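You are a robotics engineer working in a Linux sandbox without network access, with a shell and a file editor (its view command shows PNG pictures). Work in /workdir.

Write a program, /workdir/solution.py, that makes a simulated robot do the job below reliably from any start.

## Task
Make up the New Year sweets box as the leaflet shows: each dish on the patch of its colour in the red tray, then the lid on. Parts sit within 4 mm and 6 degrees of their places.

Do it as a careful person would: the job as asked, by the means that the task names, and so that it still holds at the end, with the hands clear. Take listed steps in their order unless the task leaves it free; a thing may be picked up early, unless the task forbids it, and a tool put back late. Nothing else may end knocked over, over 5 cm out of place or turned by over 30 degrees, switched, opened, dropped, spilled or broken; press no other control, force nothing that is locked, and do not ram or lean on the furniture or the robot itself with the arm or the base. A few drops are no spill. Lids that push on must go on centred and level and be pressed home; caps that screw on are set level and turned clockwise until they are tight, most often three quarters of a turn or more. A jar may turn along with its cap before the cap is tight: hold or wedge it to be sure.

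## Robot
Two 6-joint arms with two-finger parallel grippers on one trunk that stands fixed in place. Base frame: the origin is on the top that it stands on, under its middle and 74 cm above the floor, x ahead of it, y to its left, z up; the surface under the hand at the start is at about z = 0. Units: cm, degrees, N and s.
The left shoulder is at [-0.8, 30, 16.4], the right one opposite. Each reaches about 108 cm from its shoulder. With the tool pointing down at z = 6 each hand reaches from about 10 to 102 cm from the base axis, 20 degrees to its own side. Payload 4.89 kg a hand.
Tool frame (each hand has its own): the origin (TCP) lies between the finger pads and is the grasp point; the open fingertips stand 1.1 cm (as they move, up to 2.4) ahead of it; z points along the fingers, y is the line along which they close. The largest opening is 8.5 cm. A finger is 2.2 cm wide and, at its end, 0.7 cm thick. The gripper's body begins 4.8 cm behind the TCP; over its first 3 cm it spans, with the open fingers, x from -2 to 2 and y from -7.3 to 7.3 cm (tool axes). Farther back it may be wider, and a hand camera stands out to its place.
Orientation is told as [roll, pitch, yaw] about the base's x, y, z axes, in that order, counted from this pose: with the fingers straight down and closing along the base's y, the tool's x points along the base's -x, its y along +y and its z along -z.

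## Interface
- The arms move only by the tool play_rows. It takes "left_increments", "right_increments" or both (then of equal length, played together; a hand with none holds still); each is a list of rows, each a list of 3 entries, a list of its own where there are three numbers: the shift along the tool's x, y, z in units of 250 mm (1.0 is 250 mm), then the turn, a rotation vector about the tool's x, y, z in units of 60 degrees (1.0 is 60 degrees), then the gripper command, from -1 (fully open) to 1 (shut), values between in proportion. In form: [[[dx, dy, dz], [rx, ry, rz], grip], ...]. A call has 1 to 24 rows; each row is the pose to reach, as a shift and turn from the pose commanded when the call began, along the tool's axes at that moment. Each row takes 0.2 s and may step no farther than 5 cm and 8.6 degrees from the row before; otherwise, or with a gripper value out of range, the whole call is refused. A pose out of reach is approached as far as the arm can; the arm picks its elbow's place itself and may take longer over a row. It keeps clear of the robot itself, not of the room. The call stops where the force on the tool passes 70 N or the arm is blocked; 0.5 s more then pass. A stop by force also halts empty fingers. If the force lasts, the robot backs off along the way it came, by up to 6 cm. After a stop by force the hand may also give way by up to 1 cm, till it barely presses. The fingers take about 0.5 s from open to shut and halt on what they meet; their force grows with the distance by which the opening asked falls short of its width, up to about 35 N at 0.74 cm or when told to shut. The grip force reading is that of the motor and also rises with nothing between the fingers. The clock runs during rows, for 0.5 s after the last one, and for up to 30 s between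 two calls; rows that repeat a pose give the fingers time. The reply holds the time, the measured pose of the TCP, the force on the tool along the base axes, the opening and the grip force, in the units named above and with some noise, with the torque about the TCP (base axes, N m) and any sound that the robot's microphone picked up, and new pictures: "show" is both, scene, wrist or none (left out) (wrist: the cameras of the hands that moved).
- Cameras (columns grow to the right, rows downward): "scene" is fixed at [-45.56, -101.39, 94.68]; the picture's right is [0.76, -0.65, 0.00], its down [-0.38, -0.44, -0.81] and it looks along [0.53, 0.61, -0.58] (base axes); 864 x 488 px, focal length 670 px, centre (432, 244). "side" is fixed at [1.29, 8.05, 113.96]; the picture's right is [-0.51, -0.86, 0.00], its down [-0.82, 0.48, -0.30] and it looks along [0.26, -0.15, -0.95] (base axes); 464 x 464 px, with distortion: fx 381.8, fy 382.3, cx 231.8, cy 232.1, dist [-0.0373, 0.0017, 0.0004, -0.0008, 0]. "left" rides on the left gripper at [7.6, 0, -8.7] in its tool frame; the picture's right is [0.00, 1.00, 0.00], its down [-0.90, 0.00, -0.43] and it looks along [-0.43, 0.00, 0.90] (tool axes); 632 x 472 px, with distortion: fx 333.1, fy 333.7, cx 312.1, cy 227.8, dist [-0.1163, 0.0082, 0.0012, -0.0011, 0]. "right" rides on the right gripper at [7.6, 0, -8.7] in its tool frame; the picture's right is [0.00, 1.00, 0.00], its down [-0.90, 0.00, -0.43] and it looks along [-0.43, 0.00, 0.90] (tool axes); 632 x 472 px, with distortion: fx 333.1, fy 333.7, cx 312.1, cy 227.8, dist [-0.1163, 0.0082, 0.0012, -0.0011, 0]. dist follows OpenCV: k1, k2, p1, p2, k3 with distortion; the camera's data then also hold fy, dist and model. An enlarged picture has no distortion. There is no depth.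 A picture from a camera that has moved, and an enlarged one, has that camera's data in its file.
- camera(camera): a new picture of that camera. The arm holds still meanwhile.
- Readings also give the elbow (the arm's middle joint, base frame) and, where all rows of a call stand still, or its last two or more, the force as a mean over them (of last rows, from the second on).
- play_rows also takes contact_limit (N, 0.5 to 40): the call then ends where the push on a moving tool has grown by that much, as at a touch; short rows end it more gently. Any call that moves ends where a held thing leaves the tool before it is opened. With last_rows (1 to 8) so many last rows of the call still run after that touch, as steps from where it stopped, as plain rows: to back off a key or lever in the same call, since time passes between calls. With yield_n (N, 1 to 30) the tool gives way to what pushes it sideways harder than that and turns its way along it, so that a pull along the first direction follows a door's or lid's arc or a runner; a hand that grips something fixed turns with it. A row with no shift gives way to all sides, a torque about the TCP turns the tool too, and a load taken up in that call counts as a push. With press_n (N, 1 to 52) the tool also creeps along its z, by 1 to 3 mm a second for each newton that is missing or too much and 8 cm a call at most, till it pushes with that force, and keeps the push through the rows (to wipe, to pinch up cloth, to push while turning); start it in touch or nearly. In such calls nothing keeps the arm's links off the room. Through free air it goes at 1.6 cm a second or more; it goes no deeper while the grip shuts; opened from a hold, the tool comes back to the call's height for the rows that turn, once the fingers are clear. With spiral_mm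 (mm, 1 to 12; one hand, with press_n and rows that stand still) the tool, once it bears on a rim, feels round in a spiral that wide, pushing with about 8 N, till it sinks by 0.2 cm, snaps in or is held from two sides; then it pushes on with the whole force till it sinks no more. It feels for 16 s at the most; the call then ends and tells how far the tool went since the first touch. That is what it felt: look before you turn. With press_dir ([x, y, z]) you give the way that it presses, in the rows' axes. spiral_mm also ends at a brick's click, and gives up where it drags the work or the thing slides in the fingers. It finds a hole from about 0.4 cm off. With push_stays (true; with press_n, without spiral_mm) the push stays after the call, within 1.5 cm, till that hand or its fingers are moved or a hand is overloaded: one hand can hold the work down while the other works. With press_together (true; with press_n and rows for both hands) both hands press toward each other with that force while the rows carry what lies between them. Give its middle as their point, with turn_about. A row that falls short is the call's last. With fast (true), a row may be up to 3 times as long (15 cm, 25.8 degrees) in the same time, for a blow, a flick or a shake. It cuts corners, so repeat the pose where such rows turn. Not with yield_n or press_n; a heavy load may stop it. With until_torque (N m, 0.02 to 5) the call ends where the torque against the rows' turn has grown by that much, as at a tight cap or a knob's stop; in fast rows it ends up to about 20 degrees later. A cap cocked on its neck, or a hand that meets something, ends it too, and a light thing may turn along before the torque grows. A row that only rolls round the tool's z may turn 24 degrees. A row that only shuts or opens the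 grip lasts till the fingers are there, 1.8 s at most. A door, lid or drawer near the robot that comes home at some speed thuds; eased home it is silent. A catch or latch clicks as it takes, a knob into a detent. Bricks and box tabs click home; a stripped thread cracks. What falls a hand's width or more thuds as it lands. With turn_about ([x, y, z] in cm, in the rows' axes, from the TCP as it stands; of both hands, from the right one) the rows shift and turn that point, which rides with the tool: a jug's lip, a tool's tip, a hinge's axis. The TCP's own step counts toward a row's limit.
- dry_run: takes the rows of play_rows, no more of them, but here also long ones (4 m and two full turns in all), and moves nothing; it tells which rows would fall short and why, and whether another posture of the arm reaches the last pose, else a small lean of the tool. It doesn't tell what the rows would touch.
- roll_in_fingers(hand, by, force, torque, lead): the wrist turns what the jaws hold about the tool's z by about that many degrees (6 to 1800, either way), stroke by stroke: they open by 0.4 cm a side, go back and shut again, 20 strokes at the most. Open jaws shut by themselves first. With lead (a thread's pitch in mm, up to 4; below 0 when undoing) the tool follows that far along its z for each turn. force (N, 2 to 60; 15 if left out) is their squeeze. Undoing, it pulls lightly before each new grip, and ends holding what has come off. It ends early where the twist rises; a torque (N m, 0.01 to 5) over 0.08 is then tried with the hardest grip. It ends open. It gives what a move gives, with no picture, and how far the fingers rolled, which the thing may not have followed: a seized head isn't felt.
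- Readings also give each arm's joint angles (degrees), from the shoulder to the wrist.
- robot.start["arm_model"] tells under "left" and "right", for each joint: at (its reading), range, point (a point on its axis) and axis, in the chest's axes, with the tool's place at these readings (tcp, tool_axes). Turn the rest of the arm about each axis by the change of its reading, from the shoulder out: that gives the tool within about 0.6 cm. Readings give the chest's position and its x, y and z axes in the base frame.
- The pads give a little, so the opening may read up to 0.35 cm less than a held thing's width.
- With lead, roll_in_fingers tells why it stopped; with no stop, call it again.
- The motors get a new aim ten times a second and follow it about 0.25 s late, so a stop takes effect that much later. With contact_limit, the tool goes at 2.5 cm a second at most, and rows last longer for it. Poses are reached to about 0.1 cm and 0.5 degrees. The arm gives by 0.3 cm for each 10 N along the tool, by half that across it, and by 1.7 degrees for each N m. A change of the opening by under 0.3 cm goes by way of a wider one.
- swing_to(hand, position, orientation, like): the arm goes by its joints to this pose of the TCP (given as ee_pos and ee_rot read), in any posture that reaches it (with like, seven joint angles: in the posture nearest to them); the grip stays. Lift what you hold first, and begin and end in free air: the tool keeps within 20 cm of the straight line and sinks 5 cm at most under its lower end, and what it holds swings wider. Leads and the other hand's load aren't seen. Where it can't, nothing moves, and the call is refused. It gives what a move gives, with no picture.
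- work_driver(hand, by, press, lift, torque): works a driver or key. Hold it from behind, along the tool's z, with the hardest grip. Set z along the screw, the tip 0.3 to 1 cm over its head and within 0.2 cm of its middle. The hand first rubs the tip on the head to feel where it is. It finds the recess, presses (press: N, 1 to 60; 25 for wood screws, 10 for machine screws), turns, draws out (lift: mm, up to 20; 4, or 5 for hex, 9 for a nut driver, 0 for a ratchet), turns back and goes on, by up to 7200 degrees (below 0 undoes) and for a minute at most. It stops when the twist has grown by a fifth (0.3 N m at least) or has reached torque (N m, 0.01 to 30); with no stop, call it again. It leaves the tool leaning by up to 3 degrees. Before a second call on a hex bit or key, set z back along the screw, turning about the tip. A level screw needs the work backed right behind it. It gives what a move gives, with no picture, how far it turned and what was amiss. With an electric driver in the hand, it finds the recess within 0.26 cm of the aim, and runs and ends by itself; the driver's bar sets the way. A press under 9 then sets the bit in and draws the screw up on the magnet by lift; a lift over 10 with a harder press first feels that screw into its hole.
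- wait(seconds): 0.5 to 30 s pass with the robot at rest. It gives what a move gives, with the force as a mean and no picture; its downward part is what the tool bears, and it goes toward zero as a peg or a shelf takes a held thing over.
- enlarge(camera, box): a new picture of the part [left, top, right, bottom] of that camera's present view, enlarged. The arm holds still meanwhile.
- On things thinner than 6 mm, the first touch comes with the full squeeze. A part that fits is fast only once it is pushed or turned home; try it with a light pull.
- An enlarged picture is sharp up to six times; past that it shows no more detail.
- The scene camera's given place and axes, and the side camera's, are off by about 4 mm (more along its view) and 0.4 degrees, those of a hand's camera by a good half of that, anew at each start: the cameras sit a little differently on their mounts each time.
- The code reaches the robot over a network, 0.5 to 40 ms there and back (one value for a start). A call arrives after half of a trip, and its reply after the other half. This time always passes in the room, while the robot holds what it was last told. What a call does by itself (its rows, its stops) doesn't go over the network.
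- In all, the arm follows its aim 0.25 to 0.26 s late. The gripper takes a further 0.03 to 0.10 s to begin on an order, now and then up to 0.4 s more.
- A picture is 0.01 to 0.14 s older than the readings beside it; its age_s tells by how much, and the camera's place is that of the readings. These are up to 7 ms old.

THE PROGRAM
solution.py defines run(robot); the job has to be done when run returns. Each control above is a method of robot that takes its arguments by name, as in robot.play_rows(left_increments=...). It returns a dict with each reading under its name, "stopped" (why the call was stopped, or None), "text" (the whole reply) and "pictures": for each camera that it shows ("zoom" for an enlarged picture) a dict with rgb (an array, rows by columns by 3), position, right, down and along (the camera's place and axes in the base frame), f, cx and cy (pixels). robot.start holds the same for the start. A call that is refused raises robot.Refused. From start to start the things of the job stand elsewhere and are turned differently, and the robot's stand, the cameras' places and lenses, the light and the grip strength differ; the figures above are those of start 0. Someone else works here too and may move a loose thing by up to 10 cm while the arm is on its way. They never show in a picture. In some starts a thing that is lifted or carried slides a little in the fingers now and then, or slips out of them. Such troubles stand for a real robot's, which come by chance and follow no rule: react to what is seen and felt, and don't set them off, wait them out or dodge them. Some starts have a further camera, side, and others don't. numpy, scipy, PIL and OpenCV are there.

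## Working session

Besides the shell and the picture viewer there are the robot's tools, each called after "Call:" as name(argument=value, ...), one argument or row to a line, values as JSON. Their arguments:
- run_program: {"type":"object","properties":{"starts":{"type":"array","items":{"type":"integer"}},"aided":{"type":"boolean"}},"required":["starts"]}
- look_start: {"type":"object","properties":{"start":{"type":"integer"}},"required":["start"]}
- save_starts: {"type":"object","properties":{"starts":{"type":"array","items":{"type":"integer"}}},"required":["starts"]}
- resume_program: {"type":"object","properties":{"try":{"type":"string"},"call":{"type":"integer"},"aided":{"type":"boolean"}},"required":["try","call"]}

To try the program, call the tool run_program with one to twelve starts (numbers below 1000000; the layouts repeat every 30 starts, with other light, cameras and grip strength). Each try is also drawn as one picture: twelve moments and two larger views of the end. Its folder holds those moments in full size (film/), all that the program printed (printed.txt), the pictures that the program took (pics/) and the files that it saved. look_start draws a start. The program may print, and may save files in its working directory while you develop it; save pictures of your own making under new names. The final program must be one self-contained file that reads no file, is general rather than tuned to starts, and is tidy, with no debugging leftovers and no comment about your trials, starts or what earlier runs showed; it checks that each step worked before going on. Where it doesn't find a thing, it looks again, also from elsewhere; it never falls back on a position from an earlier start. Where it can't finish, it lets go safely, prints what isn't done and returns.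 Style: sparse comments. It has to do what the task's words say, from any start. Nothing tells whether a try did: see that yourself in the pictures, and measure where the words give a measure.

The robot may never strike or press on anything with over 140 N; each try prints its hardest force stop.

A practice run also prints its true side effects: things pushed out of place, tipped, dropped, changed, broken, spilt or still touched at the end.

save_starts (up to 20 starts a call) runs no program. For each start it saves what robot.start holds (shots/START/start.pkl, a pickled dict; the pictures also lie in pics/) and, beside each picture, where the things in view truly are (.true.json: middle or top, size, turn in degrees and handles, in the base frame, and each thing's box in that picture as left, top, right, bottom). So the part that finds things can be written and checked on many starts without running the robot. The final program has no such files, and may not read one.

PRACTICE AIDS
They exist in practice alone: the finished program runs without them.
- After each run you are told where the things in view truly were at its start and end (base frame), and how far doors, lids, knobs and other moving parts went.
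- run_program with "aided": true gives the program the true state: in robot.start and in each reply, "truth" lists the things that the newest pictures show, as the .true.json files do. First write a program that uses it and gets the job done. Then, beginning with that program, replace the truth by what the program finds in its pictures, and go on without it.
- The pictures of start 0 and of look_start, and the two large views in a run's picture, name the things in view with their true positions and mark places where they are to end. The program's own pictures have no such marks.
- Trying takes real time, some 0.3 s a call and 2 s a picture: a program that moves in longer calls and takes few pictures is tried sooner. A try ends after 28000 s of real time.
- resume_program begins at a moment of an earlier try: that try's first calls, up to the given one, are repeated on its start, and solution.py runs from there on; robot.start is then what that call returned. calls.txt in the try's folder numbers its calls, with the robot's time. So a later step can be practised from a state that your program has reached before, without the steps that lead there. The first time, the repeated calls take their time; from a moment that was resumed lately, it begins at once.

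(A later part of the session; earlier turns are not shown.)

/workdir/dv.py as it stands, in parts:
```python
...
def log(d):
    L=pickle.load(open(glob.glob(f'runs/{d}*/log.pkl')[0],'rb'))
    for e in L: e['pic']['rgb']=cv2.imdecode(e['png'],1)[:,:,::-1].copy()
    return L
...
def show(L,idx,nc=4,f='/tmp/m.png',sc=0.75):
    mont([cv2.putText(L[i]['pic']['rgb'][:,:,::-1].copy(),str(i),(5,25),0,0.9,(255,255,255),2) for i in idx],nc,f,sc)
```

```bash
cd /workdir; cat src/1_common.py; cat src/2_vision.py
```

```text
"""Makes up the New Year sweets box: five petal dishes, the centre dish, the lid.

Lengths are in cm. Poses are 4x4 matrices in the base frame; a part's frame has its
origin in its underside, and a petal's x axis points away from the tray's centre.
"""
import itertools

import cv2
import numpy as np
from scipy.optimize import least_squares
from scipy.spatial.transform import Rotation

PETALS = ("purple", "yellow", "pink", "blue", "green")
ORDER = PETALS + ("centre", "lid")
CELLS = {"pink": 0, "yellow": 72, "green": 144, "blue": -144, "purple": -72}

DISH_H, RIM_W, CENTRE_R = 3.8, 0.27, 2.9
PETAL_IN, PETAL_MID, PETAL_OUT, PETAL_INSET = 3.47, 6.0, 8.8, 0.3
HALF_CELL = np.radians(36)
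TRAY_R, FLOOR_Z, WALL_Z = 10.3, 0.6, 2.2
LID_R, LID_H, KNOB_R, KNOB_Z = 9.8, 4.4, 1.35, 7.2
CARD_W, CARD_D, CARD_H, CARD_SLOPE = 42.0, 19.3, 26.5, 0.5

DOWN = np.diag([-1.0, 1.0, -1.0, 1.0])
FULL_GAP = 8.5
CAMERA_AT, CAMERA_RAY = np.array([7.6, 0, -8.7]), np.array([-0.2, 0, 0.98])


class Failed(Exception):
    """A step did not work out; it may be tried anew."""


def shift(x=0.0, y=0.0, z=0.0):
    T = np.eye(4)
    T[:3, 3] = x, y, z
    return T


def turn(axes, degrees):
    T = np.eye(4)
    T[:3, :3] = Rotation.from_euler(axes, degrees, degrees=True).as_matrix()
    return T


def twist(v):
    """Pose from a shift and a rotation vector in degrees; a stack of them from a stack."""
    v = np.asarray(v, float)
    T = np.zeros(v.shape[:-1] + (4, 4))
    T[..., :3, :3] = Rotation.from_rotvec(v[..., 3:], degrees=True).as_matrix()
    T[..., :3, 3], T[..., 3, 3] = v[..., :3], 1
    return T


def apply(T, points):
    """The points moved by a pose, or by each of a stack of poses."""
    origin = T[:3, 3] if T.ndim == 2 else T[:, None, :3, 3]
    return np.asarray(points, float) @ np.swapaxes(T[..., :3, :3], -1, -2) + origin


def wrap(degrees):
    return (degrees + 180) % 360 - 180


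def yaw_of(T):
    return np.degrees(np.arctan2(T[1, 0], T[0, 0]))


def tilt_of(T):
    return np.degrees(np.arccos(min(1.0, abs(T[2, 2]))))


def apart(A, B):
    """Distance and angle between two poses."""
    angle = Rotation.from_matrix(A[:3, :3].T @ B[:3, :3]).magnitude()
    return np.linalg.norm(A[:3, 3] - B[:3, 3]), np.degrees(angle)


def at_height(T, z):
    return shift(z=z - T[2, 3]) @ T


def turned_like(T, other):
    """The same pose of a round thing, turned about its own axis to match the other."""
    return T @ turn("z", yaw_of(np.linalg.inv(T) @ other))


def to_segment(points, a, b):
    d = b - a
    t = np.clip(((points - a) * d).sum(-1) / (d * d).sum(-1), 0, 1)
    return np.linalg.norm(points - a - t[..., None] * d, axis=-1)


def tip_reach(gap):
    """How far the fingertips stand ahead of the TCP."""
    return float(np.interp(gap, [0, 2.5, 4.2, 5.6, 6.8, 8.5], [2.37, 2.4, 2.25, 1.97, 1.66, 1.08]))


def circle(radius, z, count):
    """Points and outward normals."""
    a = np.arange(count) * 2 * np.pi / count
    normals = np.stack([np.cos(a), np.sin(a), 0 * a], 1)
    return radius * normals + [0, 0, z], normals


def sector(inner, outer, inset, z, step, trim=0.0):
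    """Points and outward normals round a fifth of a ring, its sides moved in by inset."""
    points, normals = [], []
    for radius, sign in ((inner, -1), (outer, 1)):
        half = HALF_CELL - np.arcsin(inset / radius) - trim / radius
        a = np.linspace(-half, half, int(2 * half * radius / step) + 2)
        out = np.stack([np.cos(a), np.sin(a), 0 * a], 1)
        points.append(radius * out)
        normals.append(sign * out)
    for sign in (-1, 1):
        along = np.array([np.cos(HALF_CELL), sign * np.sin(HALF_CELL), 0])
        out = np.array([-np.sin(HALF_CELL), sign * np.cos(HALF_CELL), 0])
        r = np.linspace(inner + trim, outer - trim, int((outer - inner) / step) + 2)
        points.append(r[:, None] * along - inset * out)
        normals.append(np.tile(out, (len(r), 1)))
    return np.vstack(points) + [0, 0, z], np.vstack(normals)


def outline(name, z, step=0.4, inward=0.0, trim=0.0):
    """Points and outward normals round a part, in its own frame."""
    if name in PETALS:
        points, normals = sector(PETAL_IN + inward, PETAL_OUT - inward,
                                 PETAL_INSET + inward, z, step, trim)
        return points - [PETAL_MID, 0, 0], normals
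    radius = (CENTRE_R if name == "centre" else LID_R) - inward
    return circle(radius, z, int(2 * np.pi * radius / step))


# ---------------------------------------------------------------- pictures

# Each colour is a stretch in the plane (log R/G, log G/B), with a tolerance.
COLOURS = {
    "green": ((-0.22, 0.35), (-0.8, 0.95), 0.17),
    "blue": ((-0.17, -0.12), (-0.9, -0.45), 0.13),
    "purple": ((0.2, -0.3), (0.55, -0.8), 0.14),
    "pink": ((0.28, -0.03), (0.55, 0.0), 0.1),
    "yellow": ((0.12, 0.75), (0.25, 2.4), 0.13),
    "gold": ((0.15, 0.68), (0.4, 1.8), 0.13),
    "red": ((0.75, 0.1), (2.0, 0.3), 0.2),
    "wood": ((0.15, 0.25), (0.25, 0.42), 0.06),
    "white": ((-0.03, 0.03), (0.03, 0.12), 0.05),
}
BORDER = 70


def chroma(rgb):
    logs = np.log(rgb + 8.0)
    return logs[..., :2] - logs[..., 1:]


def likeness(hue, colour):
    pale, deep, tolerance = COLOURS[colour]
    return np.exp(-0.5 * (to_segment(hue, np.float32(pale), np.float32(deep)) / tolerance) ** 2)


def box_corners(xs, ys, zs):
    return np.array(list(itertools.product(xs, ys, zs)))


def finger_hulls(gap):
    """Convex bodies, in the tool frame, that cover what the hand's camera sees of the hand."""
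    y, tip = gap / 2, tip_reach(gap)
    pad = box_corners((-1.1, 1.1), (y, y + 0.7), (tip, tip - 3.8))
    joint = box_corners((-1.4, 1.4), (y, y + 1.5), (tip - 3.3, tip - 5.5))
    knuckle = box_corners((-1.9, 1.9), (0.6 + gap / 8, 6.9), (-6.2, -7.0))
    hulls = [np.vstack([pad, pad[1::2] + [0, 0.6, 0.8]]), np.vstack([joint, knuckle])]
    return hulls + [hull * [1, -1, 1] for hull in hulls] + [box_corners((-3, 3.2), (-3.5, 3.5), (-5.6, -6.5))]


class View:
    """A hand camera's picture without its distortion and its colour cast."""

    def __init__(self, picture, tool, gap, mount):
        self.given = shift(*picture["position"])
        self.given[:3, :3] = np.transpose([picture[axis] for axis in ("right", "down", "along")])
        self.camera = self.given @ twist(mount)
        self.tool = tool
        lens = np.array([[picture["f"], 0, picture["cx"]],
                         [0, picture.get("fy", picture["f"]), picture["cy"]], [0, 0, 1]])
        plain = lens + [[0, 0, BORDER], [0, 0, BORDER], [0, 0, 0]]
        self.focal, self.centre = np.diag(plain)[:2], plain[:2, 2]
        rgb = picture["rgb"].astype(np.float32)
        size = rgb.shape[1] + 2 * BORDER, rgb.shape[0] + 2 * BORDER
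        maps = cv2.initUndistortRectifyMap(lens, np.array(picture.get("dist", [0.0] * 5)), None,
                                           plain, size, cv2.CV_32FC1)
        clear = cv2.remap(np.ones(rgb.shape[:2], np.uint8), *maps, cv2.INTER_NEAREST)
        for hull in finger_hulls(gap):
            cv2.fillConvexPoly(clear, cv2.convexHull(self.project(apply(tool, hull)).astype(np.int32)), 0)
        self.clear = cv2.erode(clear, np.ones((7, 7), np.uint8)).astype(np.float32)

        red, blue = np.moveaxis(chroma(rgb[::3, ::3]), -1, 0)
        wood = (red > 0.08) & (red < 0.4) & (blue > 0.15) & (blue < 0.6)
        if wood.mean() > 0.05:
            rgb *= np.exp(np.float32([0.2 - np.median(red[wood]), 0, np.median(blue[wood]) - 0.33]))
        self.rgb = np.maximum(cv2.remap(rgb, *maps, cv2.INTER_CUBIC, borderMode=cv2.BORDER_REPLICATE), 0)
        self.hue = chroma(cv2.GaussianBlur(self.rgb, (0, 0), 0.8))
        self.likenesses = {}

    @property
    def eye(self):
        return self.camera[:3, 3]

    def project(self, points, camera=None):
        camera = self.camera if camera is None else camera
        seen = (points - camera[:3, 3]) @ camera[:3, :3]
        return seen[..., :2] / np.maximum(seen[..., 2:], 0.5) * self.focal + self.centre

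    def on_level(self, pixels, z):
        """Where the rays through the pixels meet the level z."""
        rays = (np.asarray(pixels, float) - self.centre) / self.focal @ self.camera[:3, :2].T + self.camera[:3, 2]
        return self.eye + rays * (z - self.eye[2]) / np.minimum(rays[..., 2:], -0.05)

    def scale(self, point):
        """Pixels to a cm there."""
        return self.focal[0] / max(1.0, (point - self.eye) @ self.camera[:3, 2])

    def like(self, colour):
        if colour not in self.likenesses:
            self.likenesses[colour] = (likeness(self.hue, colour) * self.clear).astype(np.float32)
        return self.likenesses[colour]


def sample(image, pixels):
    """The image's values at a two-dimensional array of pixels."""
    return cv2.remap(image, pixels.astype(np.float32), None, cv2.INTER_LINEAR)
```

```bash
cd /workdir; cat src/3_motion.py
```

```text
# ---------------------------------------------------------------- clearance

UPPER_ARM, FOREARM, SIDE_OFFSET, WRIST_LINK, WRIST_TO_TCP = 42.5, 39.2, 13.4, 10.0, 24.2


def hand_balls(gap):
    """Balls (x, y, z, radius) that cover the hand and its camera, in the tool frame."""
    y, tip = gap / 2, tip_reach(gap)
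    finger = np.array([(-0.6, y + 0.35, tip - 0.45, 0.5), (0.6, y + 0.35, tip - 0.45, 0.5),
                       (0, y + 0.5, tip - 2.1, 1.15), (0, y + 1.0, tip - 4.0, 1.5),
                       (0, 3.3 + gap / 4, -5.8, 2.0)])
    body = [(0, 0, -7.5, 3.2), (0, 0, -11, 4), (0, 0, -15, 4), (0, 0, -19.5, 4.3),
            (7.6, 0, -9.6, 2.4), (5, 0, -13, 2)]
    return np.vstack([finger, finger * [1, -1, 1, 1], body])


def part_balls(name, pose):
    heights = (0.3, 2.0, 3.5)
    points = np.vstack([outline(name, z, step=1.5, inward=0.3)[0] for z in heights])
    return np.c_[apply(pose, points), np.full(len(points), 0.3)]


def to_solid(*outside):
    """Distance to a body, from the distances to its faces."""
    outside = np.array(outside)
    return np.linalg.norm(np.maximum(outside, 0), axis=0) + np.minimum(outside.max(0), 0)


def to_thing(name, pose, points):
    x, y, z = np.moveaxis(apply(np.linalg.inv(pose), points), -1, 0)
    r = np.hypot(x, y)
    if name in PETALS:
        x = x + PETAL_MID
        r = np.hypot(x, y)
        side = np.abs(y) * np.cos(HALF_CELL) - x * np.sin(HALF_CELL) + PETAL_INSET
        return to_solid(np.maximum(PETAL_IN - r, side), r - PETAL_OUT, z - DISH_H)
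    if name == "centre":
        return to_solid(r - CENTRE_R, z - DISH_H)
    if name == "lid":
        return np.minimum(to_solid(r - LID_R, z - LID_H), to_solid(r - 3.0, z - KNOB_Z))
    if name == "tray":
        return to_solid(r - TRAY_R, z - WALL_Z)
    if name == "corner":
        return np.minimum(-x, -y) + 1.5
    face = (CARD_SLOPE * z - x) / np.hypot(1, CARD_SLOPE)
    return to_solid(np.abs(y) - CARD_W / 2, np.maximum(face, z - CARD_H), x - CARD_D) - 1.0


def to_mast(points):
    """Distance to the camera mast that stands on the base frame's origin."""
    x, y, z = np.moveaxis(points, -1, 0)
    plate = to_solid(np.abs(x + 1.7) - 9.5, np.abs(y) - 3.0, np.abs(z - 9.5) - 1.7)
    foot = to_solid(np.hypot(x, y) - 4.8, z - 8.0)
    pole = to_segment(points, np.array([0, 0, 10.0]), np.array([-20, 0, 90.0])) - 4.5
    return np.minimum.reduce([plate, foot, pole]) - 0.5


class Links:
    """Where an arm's links are, elbow up, for a stack of tool poses."""

    def __init__(self, arm, poses):
        shoulder, axis = arm.shoulder, poses[:, :3, 2]
        self.wrist = poses[:, :3, 3] - WRIST_TO_TCP * axis
        v = self.wrist - shoulder
        radius = np.maximum(np.hypot(v[:, 0], v[:, 1]), SIDE_OFFSET)
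        heading = np.arctan2(v[:, 1], v[:, 0]) + arm.side * np.arcsin(SIDE_OFFSET / radius)
        ahead = np.stack([np.cos(heading), np.sin(heading), 0 * heading], 1)
        inward = arm.side * np.cross(ahead, [0, 0, 1])
        link = arm.side * np.cross(inward, axis)
        link /= np.linalg.norm(link, axis=1, keepdims=True)
        v = v - WRIST_LINK * link
        along = (v * ahead).sum(1)
        self.span = np.hypot(along, v[:, 2])
        bend = (UPPER_ARM ** 2 + self.span ** 2 - FOREARM ** 2) / (2 * UPPER_ARM * self.span)
        rise = (np.arctan2(v[:, 2], along) + np.arccos(np.clip(bend, -1, 1)))[:, None]
        elbow = shoulder + UPPER_ARM * (np.cos(rise) * ahead + np.sin(rise) * [0, 0, 1])
        knee = self.wrist - WRIST_LINK * link
        self.forearm = elbow, knee - SIDE_OFFSET * inward
        self.housing = shoulder + 0 * inward, shoulder + 15.8 * inward
        self.upper_arm = shoulder + 13.8 * inward, elbow + 13.8 * inward
        joints = [self.wrist, knee, knee - 7 * inward, self.forearm[1], elbow, elbow + 7 * inward,
                  self.upper_arm[1]]
        tubes = [a + t * (b - a) for a, b in (self.forearm, self.upper_arm) for t in np.arange(1, 6) / 6]
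        self.balls = np.stack(joints + tubes, 1)
        self.radii = np.r_[np.full(len(joints), 5.8), np.full(len(tubes), 5.0)]
        self.heading = np.degrees(heading)
        front = -poses[:, :3, 0]
        self.spin = np.degrees(np.arctan2((np.cross(front, link) * axis).sum(1), (front * link).sum(1)))


# ---------------------------------------------------------------- arms

class Arm:
    def __init__(self, robot, readings, name):
        self.robot, self.readings, self.name = robot, readings, name
        self.side = 1 if name == "left" else -1
        first_joint = robot.start["arm_model"][name]["point"][0]
        self.shoulder = np.add(readings["chest position"], first_joint)
        self.rest = shift(30, 16 * self.side, 56) @ DOWN
        self.opening = FULL_GAP
        self.mount = np.zeros(6)
        self.calibrated = False
        self.other = None
        self.holds = None
        self.held_at = None

    @property
    def pose(self):
        position, angles = self.readings[self.name + "_ee_pos"], self.readings[self.name + "_ee_rot"]
        return shift(*position) @ turn("xyz", angles) @ DOWN

    @property
    def gap(self):
        return self.readings[self.name + "_finger_gap"]

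    def extent(self):
        """How far ahead and to the left the room is known to be free, as the arm is there."""
        joints = np.vstack([Links(self, self.pose[None]).balls[0], self.shoulder + [0, 3, 0]])
        return joints[:, :2].max(0) + 5.2

    def look(self):
        picture = self.robot.camera(camera=self.name)["pictures"][self.name]
        return View(picture, self.pose, self.gap, self.mount)

    def rows(self, poses):
        back = np.linalg.inv(self.pose)
        grip = 1 - 2 * self.opening / FULL_GAP
        steps = [back @ T for T in poses]
        rows = [[(T[:3, 3] / 25).tolist(),
                 (Rotation.from_matrix(T[:3, :3]).as_rotvec(degrees=True) / 60).tolist(), grip]
                for T in steps]
        return {self.name + "_increments": rows}

    def play(self, poses, **options):
        """Runs the poses; tells why the call stopped, if it did."""
        reply = self.robot.play_rows(**self.rows(poses), **options)
        self.readings.update(reply)
        return reply["stopped"]

    def grip(self, opening):
        if abs(opening - self.opening) > 0.01:
            self.opening = opening
            self.play([self.pose] * 2)

    def between(self, start, goal, fractions):
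        """Poses on the straight way, turning the way that the last joint allows."""
        fractions = np.asarray(fractions, float)
        ends = np.array([start, goal])
        axes = np.cross([0, 0, -1], ends[:, :3, 2])
        sines = np.maximum(np.linalg.norm(axes, axis=1, keepdims=True), 1e-9)
        leans = axes / sines * np.arcsin(np.minimum(sines, 1))
        upright = Rotation.from_rotvec(-leans).as_matrix() @ ends[:, :3, :3]
        yaws = np.degrees(np.arctan2(-upright[:, 1, 0], -upright[:, 0, 0]))
        links = Links(self, ends)
        rough = links.heading + links.spin
        yaws = rough + wrap(yaws - rough)

        def mix(pair):
            return pair[0] + np.multiply.outer(fractions, pair[1] - pair[0])

        rotations = Rotation.from_rotvec(mix(leans)) * Rotation.from_euler("z", mix(yaws), degrees=True)
        poses = np.tile(np.eye(4), (len(fractions), 1, 1))
        poses[:, :3, :3] = rotations.as_matrix() @ DOWN[:3, :3]
        poses[:, :3, 3] = mix(ends[:, :3, 3])
        return poses

    def effort(self, start, goal):
        """Length of a leg, in rows at a calm pace."""
        poses = self.between(start, goal, np.linspace(0, 1, 4))
        angle = sum(apart(a, b)[1] for a, b in zip(poses, poses[1:]))
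        return max(apart(start, goal)[0] / 2.8, angle / 5.0)

    def sample(self, stops, density):
        legs = [self.between(a, b, np.linspace(0, 1, 2 + int(density * self.effort(a, b)))[1:])
                for a, b in zip(stops, stops[1:])]
        return np.concatenate(legs)

    def glide(self, goal, least=3, **options):
        """Goes straight to the goal, easing in and out; tells why it stopped, if it did."""
        start = self.pose
        effort = self.effort(start, goal)
        calls = int(effort / 23) + 1
        t = np.linspace(0, 1, max(least, int(effort / calls) + 1) + 1)[1:]
        for call in range(calls):
            poses = self.between(start, goal, (call + t * t * (3 - 2 * t)) / calls)
            stopped = self.play(poses, **options)
            if stopped:
                return stopped
            if apart(self.pose, poses[-1])[0] > 0.8:
                return "out of reach"
        return None

    def move(self, goal, least=3, **options):
        stopped = self.glide(goal, least, **options)
        if stopped:
            raise Failed(f"the {self.name} arm stopped: {stopped}")

    def settle(self, goal, within):
        """Goes to the goal and corrects what is left over."""
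        self.move(goal)
        for _ in range(2):
            if apart(self.pose, goal)[0] > within:
                self.move(shift(*(goal - self.pose)[:3, 3]) @ self.pose)

    def feel(self, goal, limit):
        """Goes slowly to the goal; tells whether something was touched on the way."""
        start = self.pose
        count = int(np.clip(apart(start, goal)[0] / 0.3, 3, 24))
        return bool(self.play(self.between(start, goal, np.linspace(0, 1, count + 1)[1:]), contact_limit=limit))

    def press(self, force, step=(0, 0, 0)):
        """Presses downward and, if a step is given, slides on by it."""
        start = self.pose
        t = np.r_[0, 0, 0, np.linspace(0, 1, int(np.clip(np.linalg.norm(step) * 2, 2, 20))), 1]
        poses = [shift(*np.multiply(step, k * k * (3 - 2 * k))) @ start for k in t]
        self.play(poses, press_n=force, press_dir=(-start[2, :3]).tolist())

    def reaches(self, stops):
        poses = self.sample([self.pose] + list(stops), 0.2)
        if len(poses) > 24:
            poses = poses[np.linspace(0, len(poses) - 1, 24).round().astype(int)]
        try:
            return "fall short" not in self.robot.dry_run(**self.rows(poses))["text"]
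        except self.robot.Refused:
            return False

    def clearance(self, poses, things, gap=None, load=None, other=None):
        """Room to spare at each pose, towards the things, the robot and the joints' ends."""
        poses = np.asarray(poses)
        links = Links(self, poses)
        hand = hand_balls(self.gap if gap is None else gap)
        balls = hand if load is None else np.vstack([hand, load])
        points = np.einsum("nij,kj->nki", poses[:, :3, :3], balls[:, :3]) + poses[:, None, :3, 3]
        own = [to_segment(points, self.shoulder * [1, 1, 0], self.shoulder + [0, 0, 2]) - 7.6,
               to_segment(points, *(end[:, None] for end in links.housing)) - 6.4,
               to_segment(points, *(end[:, None] for end in links.upper_arm)) - 6.4]
        own = np.min(own, axis=0) - balls[:, 3] - np.where(np.arange(len(balls)) < len(hand), 2.4, 0.3)

        points = np.concatenate([points, links.balls], 1)
        radii = np.r_[balls[:, 3], links.radii]
        other = (self.other.rest if other is None else other)[None]
        parked = Links(self.other, other)
        column = self.other.shoulder[None] * [1, 1, 0], self.other.shoulder[None] + [0, 0, 2]
        hanging = parked.wrist, other[:, :3, 3]
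        room = [to_mast(points)] + [to_thing(name, pose, points) for name, pose in things.items()]
        room += [to_segment(points, a[0], b[0]) - 9.0
                 for a, b in (column, parked.housing, parked.upper_arm, parked.forearm, hanging)]
        room = np.min(room, axis=0) - radii
        joints = [(links.span - 15.8) * 0.7, 80.5 - links.span, (171 - np.abs(links.spin)) / 4]
        return np.min([own.min(1), room.min(1)] + joints, axis=0)

    def routes(self, goal, things, level, load=None):
        """Clear ways to the goal, the short and low ones first: up, across, down."""
        def room(poses):
            return self.clearance(poses, things, load=load, other=self.other.pose).min()

        start = self.pose
        need = min(0.6, room([start]) - 0.15, room([goal]) - 0.15)
        spots = [np.array([x, y]) for x in (16, 24, 32, 40) for y in range(-48, 49, 8)]
        spots.sort(key=lambda p: np.linalg.norm(p - start[:2, 3]) + np.linalg.norm(p - goal[:2, 3]))
        for z in (level, level + 4, level + 12, 36) if room([goal]) > -0.3 else ():
            first, last = at_height(start, max(z, start[2, 3])), at_height(goal, max(z, goal[2, 3]))
            turns = self.between(first, last, [0.5, 0, 1])
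            vias = [[shift(*(p - T[:2, 3])) @ T] for p in spots[:20] for T in turns]
            for via in [[]] + vias:
                stops = [start, first] + via + [last, goal]
                if room(stops) >= need and room(self.sample(stops, 1.5)) >= need:
                    yield [b for a, b in zip(stops, stops[1:]) if max(apart(a, b)) > 0.05]

    def travel(self, goal, things, level=12.0, load=None, then=()):
        """Goes to the goal if it and the poses after it are in reach; tells whether it went."""
        for stops in itertools.islice(self.routes(goal, things, level, load), 4):
            if self.reaches((stops or [goal]) + list(then)):
                for stop in stops:
                    self.move(stop)
                return True
        return False
```

```bash
cd /workdir; cat src/4_job.py
```

```text
# ---------------------------------------------------------------- the job

FIXTURES = ("corner", "leaflet", "tray")
HOVER = 7.5
ROOM = 0.35


def width_of(name):
    return 5.6 if name in PETALS else 2 * (CENTRE_R if name == "centre" else KNOB_R)


def approach_gap(name):
    return width_of(name) + (2.4 if name == "lid" else 1.6)


def grips_of(name):
    """Tool poses, in a part's frame, that take hold of it."""
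    if name in PETALS:
        return [shift(0.05, 0, 3.87) @ turn("z", yaw) @ DOWN for yaw in (90, -90)]
    height = 4.7 if name == "centre" else 7.6
    return [shift(z=height) @ turn("z", yaw) @ DOWN for yaw in range(0, 360, 15)]


def attitudes(leans):
    """Tool orientations and how far each is from the plain upright one."""
    poses, costs = [], []
    for lean in leans:
        for towards in np.radians(range(0, 360, 30) if lean else [0]):
            tipped = twist([0, 0, 0, -lean * np.sin(towards), lean * np.cos(towards), 0])
            for yaw in range(-150, 180, 30):
                poses.append(tipped @ turn("z", yaw) @ DOWN)
                costs.append(lean + abs(yaw) / 5)
    return np.array(poses), np.array(costs)


def lowest_tip(attitude):
    """The point of the shut fingers that touches down first, in the tool frame."""
    corners = np.array([(x, y, tip_reach(0)) for x in (-1.0, 1.0) for y in (-0.6, 0.6)])
    heights = apply(attitude, corners)[:, 2]
    return corners[heights < heights.min() + 0.1].mean(0)


class Job:
    def __init__(self, robot):
        readings = dict(robot.start)
        self.arms = [Arm(robot, readings, name) for name in ("left", "right")]
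        self.arms[0].other, self.arms[1].other = self.arms[1], self.arms[0]
        self.things = {"corner": shift(*np.max([arm.extent() for arm in self.arms], axis=0))}
        self.done = []

    def without(self, name):
        return {key: pose for key, pose in self.things.items() if key != name}

    def seat(self, name, like):
        """Where a part belongs; a round one keeps the turn that it has."""
        tray = self.things["tray"] @ shift(z=FLOOR_Z)
        if name in PETALS:
            return tray @ turn("z", CELLS[name]) @ shift(PETAL_MID)
        return shift(*tray[:3, 3]) @ turn("z", yaw_of(like))

    def seated(self, name):
        pose = self.things[name]
        seat = self.seat(name, pose)
        aside, above = np.linalg.norm(pose[:2, 3] - seat[:2, 3]), abs(pose[2, 3] - seat[2, 3])
        return aside < 0.3 and above < 0.25 and apart(pose, seat)[1] < 4.0

    # ------------------------------------------------------------ getting about

    def park(self, arm):
        if apart(arm.pose, arm.rest)[0] > 2 and not arm.travel(arm.rest, self.things, level=18.0):
            raise Failed(f"the {arm.name} arm finds no way back")

    def go(self, arm, goal, level=12.0, then=()):
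        """Takes the hand and its load to the goal, if there is a way."""
        self.park(arm.other)
        load = part_balls(arm.holds, arm.held_at) if arm.holds else None
        return arm.travel(goal, self.without(arm.holds), level, load, then)

    # ------------------------------------------------------------ looking

    def note(self, arm, names=ORDER):
        """Takes a picture and brings the things that it shows up to date; returns their names."""
        view = arm.look()
        seen = []
        for name in names:
            pose = find(name, view, self.things)
            if pose is not None:
                self.things[name] = pose
                seen.append(name)
        return seen

    def survey(self, wanted):
        """Looks over the table until the wanted things have been seen."""
        rounds = ([(38, 31, 34, 0, 0), (34, 12, 34, 0, 0), (26, 12, 32, 30, 0), (36, 33, 32, 35, 0)],
                  [(44, 40, 34, 0, 20), (50, 26, 36, 0, 0), (20, 12, 32, 30, 40), (32, 24, 32, 30, -40)])
        missing = set(wanted)
        for stations in rounds:
            for arm in self.arms:
                for x, y, z, pitch, yaw in stations:
                    goal = shift(x, y * arm.side, z) @ turn("yz", (pitch, yaw * arm.side)) @ DOWN
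                    if missing and self.go(arm, goal, level=32.0):
                        missing -= set(self.note(arm, FIXTURES + ORDER))
        if missing:
            raise Failed("could not find: " + ", ".join(sorted(missing)))

    def viewpoints(self, arm, name, distance, leans=(0, 15, 30, 45)):
        """Tool poses with a clear sight of the thing, the plainest first."""
        poses, costs = attitudes(leans)
        ray = CAMERA_AT + np.outer(np.linspace(0.2, 1, 9) * distance, CAMERA_RAY)
        target = self.things[name][:3, 3] + [0, 0, 2.0]
        poses = shift(*target) @ poses @ shift(*-ray[-1])
        sight = np.c_[ray, np.linspace(1, 4.5, 9)][:-2]
        room = arm.clearance(poses, self.without(name), load=sight)
        return [poses[i] for i in np.argsort(costs) if room[i] > 0.8]

    def nearer_first(self, name):
        return self.arms if self.things[name][1, 3] > 0 else self.arms[::-1]

    def inspect(self, name):
        """Has a close look at a thing; searches the table if it has gone."""
        for searched in (False, True):
            if searched or name not in self.things:
                self.things.pop(name, None)
                self.survey([name])
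            arm = self.nearer_first(name)[0]
            for distance in (24, 34):
                if any(self.go(arm, goal) for goal in self.viewpoints(arm, name, distance)[:6]):
                    if name in self.note(arm):
                        return
        raise Failed(f"no good view of the {name} part")

    def calibrate(self, arm):
        """Finds how the hand's camera sits, and where the tray is, from several sides."""
        views = []
        for distance, yaw in ((36, 0), (22, -70), (22, 0), (22, 70)):
            aim = CAMERA_AT + distance * CAMERA_RAY
            goal = shift(*self.things["tray"][:3, 3]) @ turn("z", yaw * arm.side) @ DOWN @ shift(*-aim)
            if self.go(arm, goal):
                views.append(arm.look())
        arm.mount, self.things["tray"] = fit_mount(views, self.things["tray"])
        arm.calibrated = True

    # ------------------------------------------------------------ planning

    def grip_room(self, arm, name, pose):
        """For each grip on a part lying so: the room where it is taken and where it is set down."""
        grips, others = np.array(grips_of(name)), self.without(name)
        taken, seat = pose @ grips, self.seat(name, pose) @ grips
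        room = [arm.clearance(shift(z=z) @ taken, others, approach_gap(name)) for z in (0, 3, HOVER)]
        loose = {key: at for key, at in others.items() if key not in self.done and key != "tray"}
        room += [arm.clearance(shift(z=z) @ seat, loose, width_of(name) + 0.8) for z in (0, HOVER)]
        return np.min(room, axis=0)

    def grip_plans(self, name):
        plans = []
        pose = self.things[name]
        for rank, arm in enumerate(self.nearer_first(name)):
            for grip, room in zip(grips_of(name), self.grip_room(arm, name, pose)):
                turned = sum(abs(yaw_of(T @ grip @ DOWN)) for T in (pose, self.seat(name, pose)))
                if room > ROOM:
                    plans.append((turned / 180 + rank - min(room, 2.0), arm, grip))
        return [plan[1:] for plan in sorted(plans, key=lambda plan: plan[0])]

    def slide_goals(self, name):
        """Shifts over the free table after which the part can be gripped, the best first."""
        pose, others = self.things[name], self.without(name)
        edge = part_balls(name, pose)[:, :3]

        def free(step):
            points = edge + step
            room = [to_thing(key, at, points) for key, at in others.items()] + [to_mast(points)]
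            room += [np.linalg.norm((points - a.shoulder)[:, :2], axis=1) - 7.8 for a in self.arms]
            return np.min(room) - 0.3

        goals, need = [], min(1.0, free(0) - 0.1)
        for heading in np.radians(range(0, 360, 15)):
            direction = np.array([np.cos(heading), np.sin(heading), 0])
            for length in range(2, 26, 2):
                x, y, _ = pose[:3, 3] + length * direction
                room = free(length * direction)
                if room < need or x < min(8, pose[0, 3]) or x > 56 or abs(y) > max(46, abs(pose[1, 3])):
                    break
                arm = self.arms[int(y < 0)]
                room = min(room, self.grip_room(arm, name, shift(*length * direction) @ pose).max())
                if room > ROOM + 0.5 and length > 3:
                    goals.append((length / 4 - min(room, 2.5), length * direction))
                    if room > 2.5:
                        break
        return [step for _, step in sorted(goals, key=lambda goal: goal[0])]

    def slide_plans(self, name):
        """Ways to draw a dish along by its top: the hand, its pose at the touch, the shift."""
        others = self.without(name)
        top = self.things[name] @ shift(0.3 * (name in PETALS), 0, DISH_H)
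        poses, costs = attitudes((0, 15, 25, 35, 45, 55))
        poses = np.array([shift(*top[:3, 3]) @ T @ shift(*-lowest_tip(T)) for T in poses])
        steps = self.slide_goals(name)[:8]
        for arm in self.nearer_first(name):
            ends = [arm.clearance(T, others, 0.0) for T in (poses, poses @ shift(z=-HOVER))]
            for step in steps:
                along = [arm.clearance(shift(*step * t) @ poses, others, 0.0) for t in (0.3, 0.6, 1)]
                room = np.min(ends + along, axis=0)
                for i in np.argsort(costs / 20 - np.minimum(room, 1.5) * 2)[:2]:
                    if room[i] > 0:
                        yield arm, poses[i], step

    # ------------------------------------------------------------ handling

    def confirm(self, arm, name, within):
        """Looks again; returns the part's pose if it is still about where it was."""
        before = self.things[name]
        if name not in self.note(arm):
            self.inspect(name)
            raise Failed(f"the {name} part was not where it had been seen")
        if name not in PETALS:
            self.things[name] = turned_like(self.things[name], before)
        distance, angle = apart(before, self.things[name])
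        if distance > within or angle > 8 * within:
            raise Failed(f"the {name} part has moved")
        return self.things[name]

    def slide(self, name):
        """Draws a dish that cannot be gripped to where it can."""
        for arm, touch, step in itertools.islice(self.slide_plans(name), 12):
            arm.grip(0.0)
            if self.go(arm, touch @ shift(z=-HOVER), then=[touch, shift(*step) @ touch]):
                break
        else:
            raise Failed(f"no way to get at the {name} part")
        before = self.things[name][:3, 3]
        touch = shift(*(self.confirm(arm, name, 1.2)[:3, 3] - before)) @ touch
        arm.move(shift(z=1.0) @ touch)
        try:
            if not arm.feel(shift(z=-0.7) @ touch, 2.5) or abs(arm.pose[2, 3] - touch[2, 3]) > 0.6:
                raise Failed(f"the top of the {name} part was not felt")
            arm.press(4.0, step)
            self.things[name] = shift(*step) @ self.things[name]
        finally:
            arm.glide(shift(z=1.0) @ arm.pose)
            arm.glide(arm.pose @ shift(z=-HOVER))
        if name not in self.note(arm):
            self.inspect(name)

    def pick(self, name):
        """Lifts the part; returns the arm that holds it, or None if no grip is to be had."""
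        for arm, grip in self.grip_plans(name)[:6]:
            if not arm.calibrated:
                self.calibrate(arm)
            arm.grip(approach_gap(name))
            taken = self.things[name] @ grip
            if self.go(arm, shift(z=HOVER) @ taken, then=[taken]):
                break
        else:
            return None
        taken = self.confirm(arm, name, 1.5) @ grip
        above = (KNOB_Z if name == "lid" else DISH_H) + 0.6 + tip_reach(arm.gap) - grip[2, 3]
        arm.move(taken @ shift(z=-above))
        try:
            taken = self.confirm(arm, name, 0.6) @ grip
            if arm.clearance([taken], self.without(name))[0] < 0:
                raise Failed(f"no room for the fingers at the {name} part")
            arm.settle(taken @ shift(z=-above), 0.15)
            if arm.feel(taken, 3.0) or apart(arm.pose, taken)[0] > 0.4:
                raise Failed(f"the fingers did not get round the {name} part")
            arm.grip(0.0)
            if abs(arm.gap - width_of(name)) > 0.45:
                raise Failed(f"the fingers did not close on the {name} part")
        except Failed:
            self.let_go(arm, name)
            raise
        arm.holds, arm.held_at = name, np.linalg.inv(grip)
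        arm.move(shift(z=1.2) @ arm.pose)
        self.feel_and_see(arm)
        return arm

    def feel_and_see(self, arm):
        """Checks that the part is still held, and measures how."""
        name = arm.holds
        if abs(arm.gap - width_of(name)) > 0.6:
            raise Failed(f"the {name} part has slipped from the fingers")
        pose = fit_held(name, arm.look(), arm.pose @ arm.held_at)
        if pose is None:
            raise Failed(f"the {name} part is not seen in the fingers")
        arm.held_at = np.linalg.inv(arm.pose) @ pose

    def let_go(self, arm, name):
        arm.grip(min(FULL_GAP, max(arm.gap, width_of(name)) + 0.8))
        arm.holds = None
        arm.glide(arm.pose @ shift(z=-HOVER))

    def place(self, arm, name):
        seat = self.seat(name, arm.pose @ arm.held_at)

        def tool_at(height):
            return shift(z=height) @ seat @ np.linalg.inv(arm.held_at)

        above = tool_at(DISH_H + 0.9)
        if not self.go(arm, above, level=above[2, 3], then=[tool_at(0)]):
            raise Failed(f"no way to the tray with the {name} part")
        self.feel_and_see(arm)
        arm.settle(tool_at(DISH_H + 0.6), 0.1)
        lowest = DISH_H + tip_reach(arm.gap) + FLOOR_Z + 0.08 - tool_at(0)[2, 3] if name == "centre" else -0.4
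        for attempt in range(3):
            if not arm.feel(tool_at(WALL_Z - FLOOR_Z + 0.4), 3.0):
                self.feel_and_see(arm)
                arm.settle(tool_at(WALL_Z - FLOOR_Z + 0.4), 0.06)
                arm.feel(tool_at(lowest), 3.0)
            if arm.pose[2, 3] - tool_at(max(lowest, 0))[2, 3] < 0.25:
                break
            arm.move(shift(z=1.0) @ arm.pose)
            self.feel_and_see(arm)
            arm.settle(tool_at(arm.pose[2, 3] - tool_at(0)[2, 3]), 0.06)
        else:
            raise Failed(f"the {name} part does not go down into its place")
        if name == "lid":
            arm.press(10.0)
        self.things[name] = seat
        self.let_go(arm, name)
        if name not in self.note(arm):
            self.inspect(name)

    def put_down(self, arm):
        """Sets down what the hand still holds, on the nearest free spot of the table."""
        name = arm.holds
        if arm.gap > 1.0:
            pose = arm.pose @ arm.held_at
            level = shift(*pose[:2, 3]) @ turn("z", yaw_of(pose))
            steps = sorted(itertools.product(range(-24, 25, 3), repeat=2), key=np.linalg.norm)
            spots = [shift(*step) @ level for step in steps]
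            spots = [T @ np.linalg.inv(arm.held_at) for T in spots if 16 < T[0, 3] < 50 and abs(T[1, 3]) < 40]
            room = arm.clearance(spots, self.without(name), load=part_balls(name, arm.held_at))
            free = [spot for spot, space in zip(spots, room) if space > 1.0]
            any(self.go(arm, shift(z=1.0) @ spot, level=spot[2, 3] + 5.3) for spot in free[:6])
            arm.feel(shift(z=-0.5 - (arm.pose @ arm.held_at)[2, 3]) @ arm.pose, 3.0)
        self.things[name] = at_height(arm.pose @ arm.held_at, 0)
        self.let_go(arm, name)
        self.inspect(name)

    def fit_part(self, name):
        for attempt in range(12):
            try:
                if name not in self.things:
                    self.inspect(name)
                if self.seated(name):
                    return True
                arm = self.pick(name)
                if arm:
                    self.place(arm, name)
                else:
                    self.slide(name)
            except Failed as trouble:
                print(trouble)
                for arm in self.arms:
                    if arm.holds:
                        self.put_down(arm)
        return False

    def work(self):
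        for arm in self.arms:
            arm.move(at_height(arm.pose, max(35.0, arm.pose[2, 3])))
        self.survey(FIXTURES + ORDER)
        for name in ORDER:
            if not self.fit_part(name):
                return
            self.done.append(name)


def run(robot):
    job = Job(robot)
    try:
        job.work()
        for arm in job.arms:
            job.park(arm)
    except (Failed, robot.Refused) as trouble:
        print(trouble)
    left = [name for name in ORDER if name not in job.done]
    print("Not done: " + ", ".join(left) if left else "The sweets box is made up.")
```

```bash
cd /workdir; cat src/stub_vision.py src/dev.py dv.py vz.py ev.sh
```

```text
TRUE_NAME={'purple':'purple petal dish','yellow':'yellow petal dish','pink':'pink petal dish','blue':'blue petal dish','green':'green petal dish','centre':'round centre dish','lid':'gift tray lid','tray':'round gift tray','leaflet':'leaflet'}
def true_pose(name,truth):
    t=[t for t in truth if t['name']==TRUE_NAME[name]]
    if not t: return None,None
    t=t[0]; x,y,z=t['centre']
    if name in PETALS: return shift(x,y,z-1.9)@turn('z',t['yaw'])@shift(0.12),t
    if name=='leaflet': return shift(x,y,0)@turn('z',t['yaw']+90)@shift(-CARD_D/2),t
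    if name=='tray': return shift(x,y,0)@turn('z',t['yaw']+90),t
    return shift(x,y,z-t['size'][2]/2),t
class View:
    def __init__(s,picture,pose,gap,mount): s.truth=None; s.c=picture
    def proj(s,P):
        c=s.c; d=P-c['position']; z=d@c['along']
        return (c['cx']+c['f']*d@c['right']/z,c['cy']+c['f']*d@c['down']/z) if z>0 else (-1,-1)
def find(name,view,things):
    if name=='corner':
        T,t=true_pose('tray',view.truth); return None if T is None else shift(74,T[1,3]+60)
    T,t=true_pose(name,view.truth)
    if T is None: return None
    u,v=view.proj(np.array(t['centre'])+[0,0,1.9])
    if name!='leaflet' and not (30<u<600 and 25<v<(380 if 200<u<430 else 280)): return None
    return T
def fit_held(name,view,guess):
    T,t=true_pose(name,view.truth)
    print('   held',name,np.round((T-guess)[:3,3],2),t['tilt'])
    if name not in PETALS: T=turned_like(T,guess)
    return T if apart(T,guess)[0]<2.5 else None
def fit_mount(views,tray): return np.zeros(6),tray

import pickle as _pk, time as _tm, traceback as _tb
_LOG=[]; _TAG=['']
def _look(self):
    r=self.robot.camera(camera=self.name); p=r['pictures'][self.name]
    v=View(p,self.pose,self.gap,self.mount); v.truth=r.get('truth')
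    st=[f.name for f in _tb.extract_stack()[:-1]]
    q={k:x for k,x in p.items() if k!='rgb'}
    _LOG.append(dict(pic=q,png=cv2.imencode('.png',p['rgb'][:,:,::-1])[1],arm=self.name,pose=self.pose,gap=self.gap,mount=self.mount.copy(),truth=v.truth,stack=st[-4:],holds=self.holds,held_at=self.held_at,part=_TAG[0],things=dict(_JOB[0].things),done=list(_JOB[0].done),t=self.readings['time_s']))
    print(f'  [{len(_LOG)-1}] t={self.readings["time_s"]:.0f} look',self.name,'/'.join(st[-3:]),np.round(self.pose[:3,3],1),'gap',self.gap)
    return v
Arm.look=_look
_play=Arm.play
def _p(self,poses,**o):
    s=_play(self,poses,**o)
    e=apart(self.pose,poses[-1])
    snd=[l for l in self.readings['text'].split('\n') if 'sound' in l.lower() or 'heard' in l.lower()]
    if s or e[0]>0.4 or snd or 'press_n' in o: print('    play',self.name,'to',np.round(poses[-1][:3,3],2),'at',np.round(self.pose[:3,3],2),list(o),'F',self.readings[self.name+'_contact_force'],'gap',self.gap,(s or '')[:110],snd)
    return s
Arm.play=_p
_reach=Arm.reaches
def _r(self,stops):
    ok=_reach(self,stops)
    if not ok: print('    dry_run no',self.name,[np.round(s[:3,3],1).tolist() for s in stops])
    return ok
Arm.reaches=_r
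_JOB=[None]
def _wrap(n):
    f=getattr(Job,n)
    def g(self,*a,**k):
        _JOB[0]=self
        if n=='fit_part': _TAG[0]=a[0]
        print(n,[getattr(x,'name',x) for x in a],'t=%.0f'%self.arms[0].readings['time_s'])
        return f(self,*a,**k)
    setattr(Job,n,g)
for _n in ('survey','inspect','calibrate','slide','pick','place','put_down','fit_part'): _wrap(_n)
_run=run
def run(robot):
    t0=_tm.time()
    try: _run(robot)
    finally:
        _pk.dump(_LOG,open('log.pkl','wb')); print('real %.0f s cpu %.0f s looks %d'%(_tm.time()-t0,_tm.process_time(),len(_LOG)))
import pickle,glob,cv2,numpy as np
def log(d):
    L=pickle.load(open(glob.glob(f'runs/{d}*/log.pkl')[0],'rb'))
    for e in L: e['pic']['rgb']=cv2.imdecode(e['png'],1)[:,:,::-1].copy()
    return L
def mont(ims,nc,f='/tmp/m.png',sc=1):
    ims=[cv2.resize(i,None,fx=sc,fy=sc,interpolation=cv2.INTER_AREA) for i in ims]
    while len(ims)%nc: ims.append(ims[0]*0)
    cv2.imwrite(f,np.vstack([np.hstack(ims[i:i+nc]) for i in range(0,len(ims),nc)]))
def show(L,idx,nc=4,f='/tmp/m.png',sc=0.75):
    mont([cv2.putText(L[i]['pic']['rgb'][:,:,::-1].copy(),str(i),(5,25),0,0.9,(255,255,255),2) for i in idx],nc,f,sc)
from dv import *
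import time
exec(open('src/1_common.py').read())
_s=open('src/stub_vision.py').read(); exec(_s[:_s.index('class View')])
exec(compile(open('src/2_vision.py').read(),'src/2_vision.py','exec'))
exec(compile(open('src/3_motion.py').read(),'src/3_motion.py','exec'))
np.set_printoptions(precision=2,suppress=True,linewidth=200)
def view(e,mount=None): return View(e['pic'],e['pose'],e['gap'],e['mount'] if mount is None else mount)
def bgr(v): return np.clip(v.rgb[:,:,::-1],0,255).astype(np.uint8).copy()
#!/bin/bash
grep -v -e '^  \[' -e 'held .* [01]$' -e 'changed by as much' -e '^fit_part' "$1"/printed.txt | cut -c1-${2:-200}
```

```bash
cd /workdir; grep -e '^  \[' -e '^pick' -e '^place' -e '^slide' runs/013_start0/printed.txt | cut -c1-130 | head -90; python3 -c "
from dv import *
L=log('013_start0'); show(L,range(0,16),4,sc=0.75)"
```

```text
  [0] t=9 look left g/survey/note [37.8 31.  34. ] gap 8.51
  [1] t=12 look left g/survey/note [26.2 12.  31.9] gap 8.51
  [2] t=15 look left g/survey/note [36.  33.  31.9] gap 8.51
  [3] t=21 look right g/survey/note [ 37.9 -31.   33.9] gap 8.51
  [4] t=23 look right g/survey/note [ 33.9 -11.8  34. ] gap 8.51
  [5] t=25 look right g/survey/note [ 26.  -11.9  32.2] gap 8.51
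pick ['purple'] t=25
  [6] t=27 look right pick/g/calibrate [32.4 -8.  26.5] gap 8.51
  [7] t=30 look right pick/g/calibrate [33.1 -5.  12.9] gap 8.51
  [8] t=34 look right pick/g/calibrate [35.2 -8.1 12.8] gap 8.51
  [9] t=37 look right pick/g/calibrate [ 33.1 -11.   12.9] gap 8.51
  [10] t=43 look right pick/confirm/note [11.8  6.  11.4] gap 7.22
  [11] t=44 look right pick/confirm/note [11.8  6.   6. ] gap 7.22
  [12] t=50 look right g/pick/feel_and_see [11.7  6.   5. ] gap 5.58
place ['right', 'purple'] t=50
  [13] t=55 look right g/place/feel_and_see [ 33.5 -13.7   9. ] gap 5.55
  [14] t=58 look right g/place/feel_and_see [ 33.6 -13.8   6.6] gap 5.55
  [15] t=66 look right g/place/note [ 33.6 -14.   12.1] gap 6.47
pick ['yellow'] t=66
  [16] t=72 look right pick/confirm/note [22.3 25.4 11.3] gap 7.25
  [17] t=73 look right pick/confirm/note [22.1 25.5  5.9] gap 7.25
pick ['yellow'] t=76
  [18] t=80 look right pick/confirm/note [22.3 25.4 11.3] gap 7.3
pick ['yellow'] t=80
  [19] t=83 look right pick/confirm/note [25.3 33.1 11.6] gap 7.3
  [20] t=85 look right pick/confirm/note [25.3 33.1  5.9] gap 7.3
  [21] t=90 look right g/pick/feel_and_see [25.1 33.1  5. ] gap 5.6
place ['right', 'yellow'] t=90
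  [22] t=100 look right g/place/feel_and_see [34.  -2.3  9.2] gap 5.6
  [23] t=103 look right g/place/feel_and_see [34.  -2.4  6.5] gap 5.6
  [24] t=111 look right g/place/note [34.  -2.3 12.1] gap 6.4
pick ['pink'] t=111
  [25] t=118 look right pick/confirm/note [ 14.1 -16.7  11.4] gap 7.19
  [26] t=119 look right pick/confirm/note [ 14.  -16.8   6. ] gap 7.19
  [27] t=125 look right g/pick/feel_and_see [ 14.  -16.8   5. ] gap 5.58
place ['right', 'pink'] t=125
  [28] t=128 look right g/place/feel_and_see [38.3 -8.   9. ] gap 5.58
  [29] t=134 look right g/place/feel_and_see [38.  -8.   6.3] gap 5.58
  [30] t=142 look right g/place/note [37.8 -8.2 11.8] gap 6.4
pick ['blue'] t=142
slide ['blue'] t=142
  [31] t=151 look right slide/confirm/note [ 20.5 -27.4  13.1] gap 0.01
  [32] t=161 look right g/slide/note [ 23.1 -17.7  13.8] gap 0.01
pick ['blue'] t=161
  [33] t=166 look right pick/confirm/note [ 23.  -21.1  11.3] gap 7.19
  [34] t=167 look right pick/confirm/note [ 23.  -21.1   5.9] gap 7.19
  [35] t=173 look right g/pick/feel_and_see [ 23.1 -21.1   5. ] gap 5.61
place ['right', 'blue'] t=173
  [36] t=179 look right g/inspect/note [ 26.2 -20.3  16.7] gap 6.42
pick ['blue'] t=179
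  [37] t=182 look right pick/confirm/note [ 23.3 -21.4  11.4] gap 7.23
  [38] t=184 look right pick/confirm/note [ 23.3 -21.5   6. ] gap 7.23
  [39] t=189 look right g/pick/feel_and_see [ 23.2 -21.4   5. ] gap 5.61
place ['right', 'blue'] t=189
  [40] t=194 look right g/place/feel_and_see [ 26.8 -11.5   9.1] gap 5.61
  [41] t=198 look right g/place/feel_and_see [ 27.1 -11.5   6.4] gap 5.61
  [42] t=206 look right g/place/note [ 26.9 -11.5  11.9] gap 6.43
pick ['green'] t=206
  [43] t=216 look left pick/g/calibrate [ 33.1 -10.8  12.9] gap 8.51
  [44] t=220 look left pick/g/calibrate [35.1 -8.1 13. ] gap 8.51
  [45] t=224 look left pick/g/calibrate [33.1 -5.1 12.9] gap 8.51
  [46] t=228 look left pick/confirm/note [36.2 10.  11.5] gap 7.23
  [47] t=229 look left pick/confirm/note [36.1 10.2  5.7] gap 7.23
  [48] t=236 look left g/pick/feel_and_see [36.1  9.9  5.1] gap 5.59
place ['left', 'green'] t=236
  [49] t=239 look left g/place/feel_and_see [27.2 -4.7  9.1] gap 5.59
  [50] t=242 look left g/place/feel_and_see [27.1 -4.3  6.4] gap 5.59
  [51] t=250 look left g/place/note [27.2 -4.3 12. ] gap 6.39
pick ['centre'] t=250
  [52] t=255 look left pick/confirm/note [43.3 25.6 12.3] gap 7.4
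  [53] t=256 look left pick/confirm/note [43.3 25.6  6. ] gap 7.4
  [54] t=261 look left g/pick/feel_and_see [43.2 25.6  5.8] gap 5.78
place ['left', 'centre'] t=261
  [55] t=266 look left g/place/feel_and_see [31.9 -8.1  9.9] gap 5.78
  [56] t=270 look left g/place/feel_and_see [31.9 -8.   7.4] gap 5.78
  [57] t=276 look left g/place/note [32. -8. 14.] gap 6.55
pick ['lid'] t=276
  [58] t=288 look right pick/confirm/note [ 37.4 -35.1  15. ] gap 5.08
  [59] t=289 look right pick/confirm/note [ 37.3 -35.    9.8] gap 5.08
  [60] t=295 look right g/pick/feel_and_see [ 37.5 -35.1   8.8] gap 2.83
place ['right', 'lid'] t=295
  [61] t=299 look right g/place/feel_and_see [32.1 -8.  13.1] gap 2.83
  [62] t=304 look right g/place/feel_and_see [32.  -7.9 10.3] gap 2.83
  [63] t=314 look right g/place/note [32.2 -8.2 15.4] gap 3.67
```

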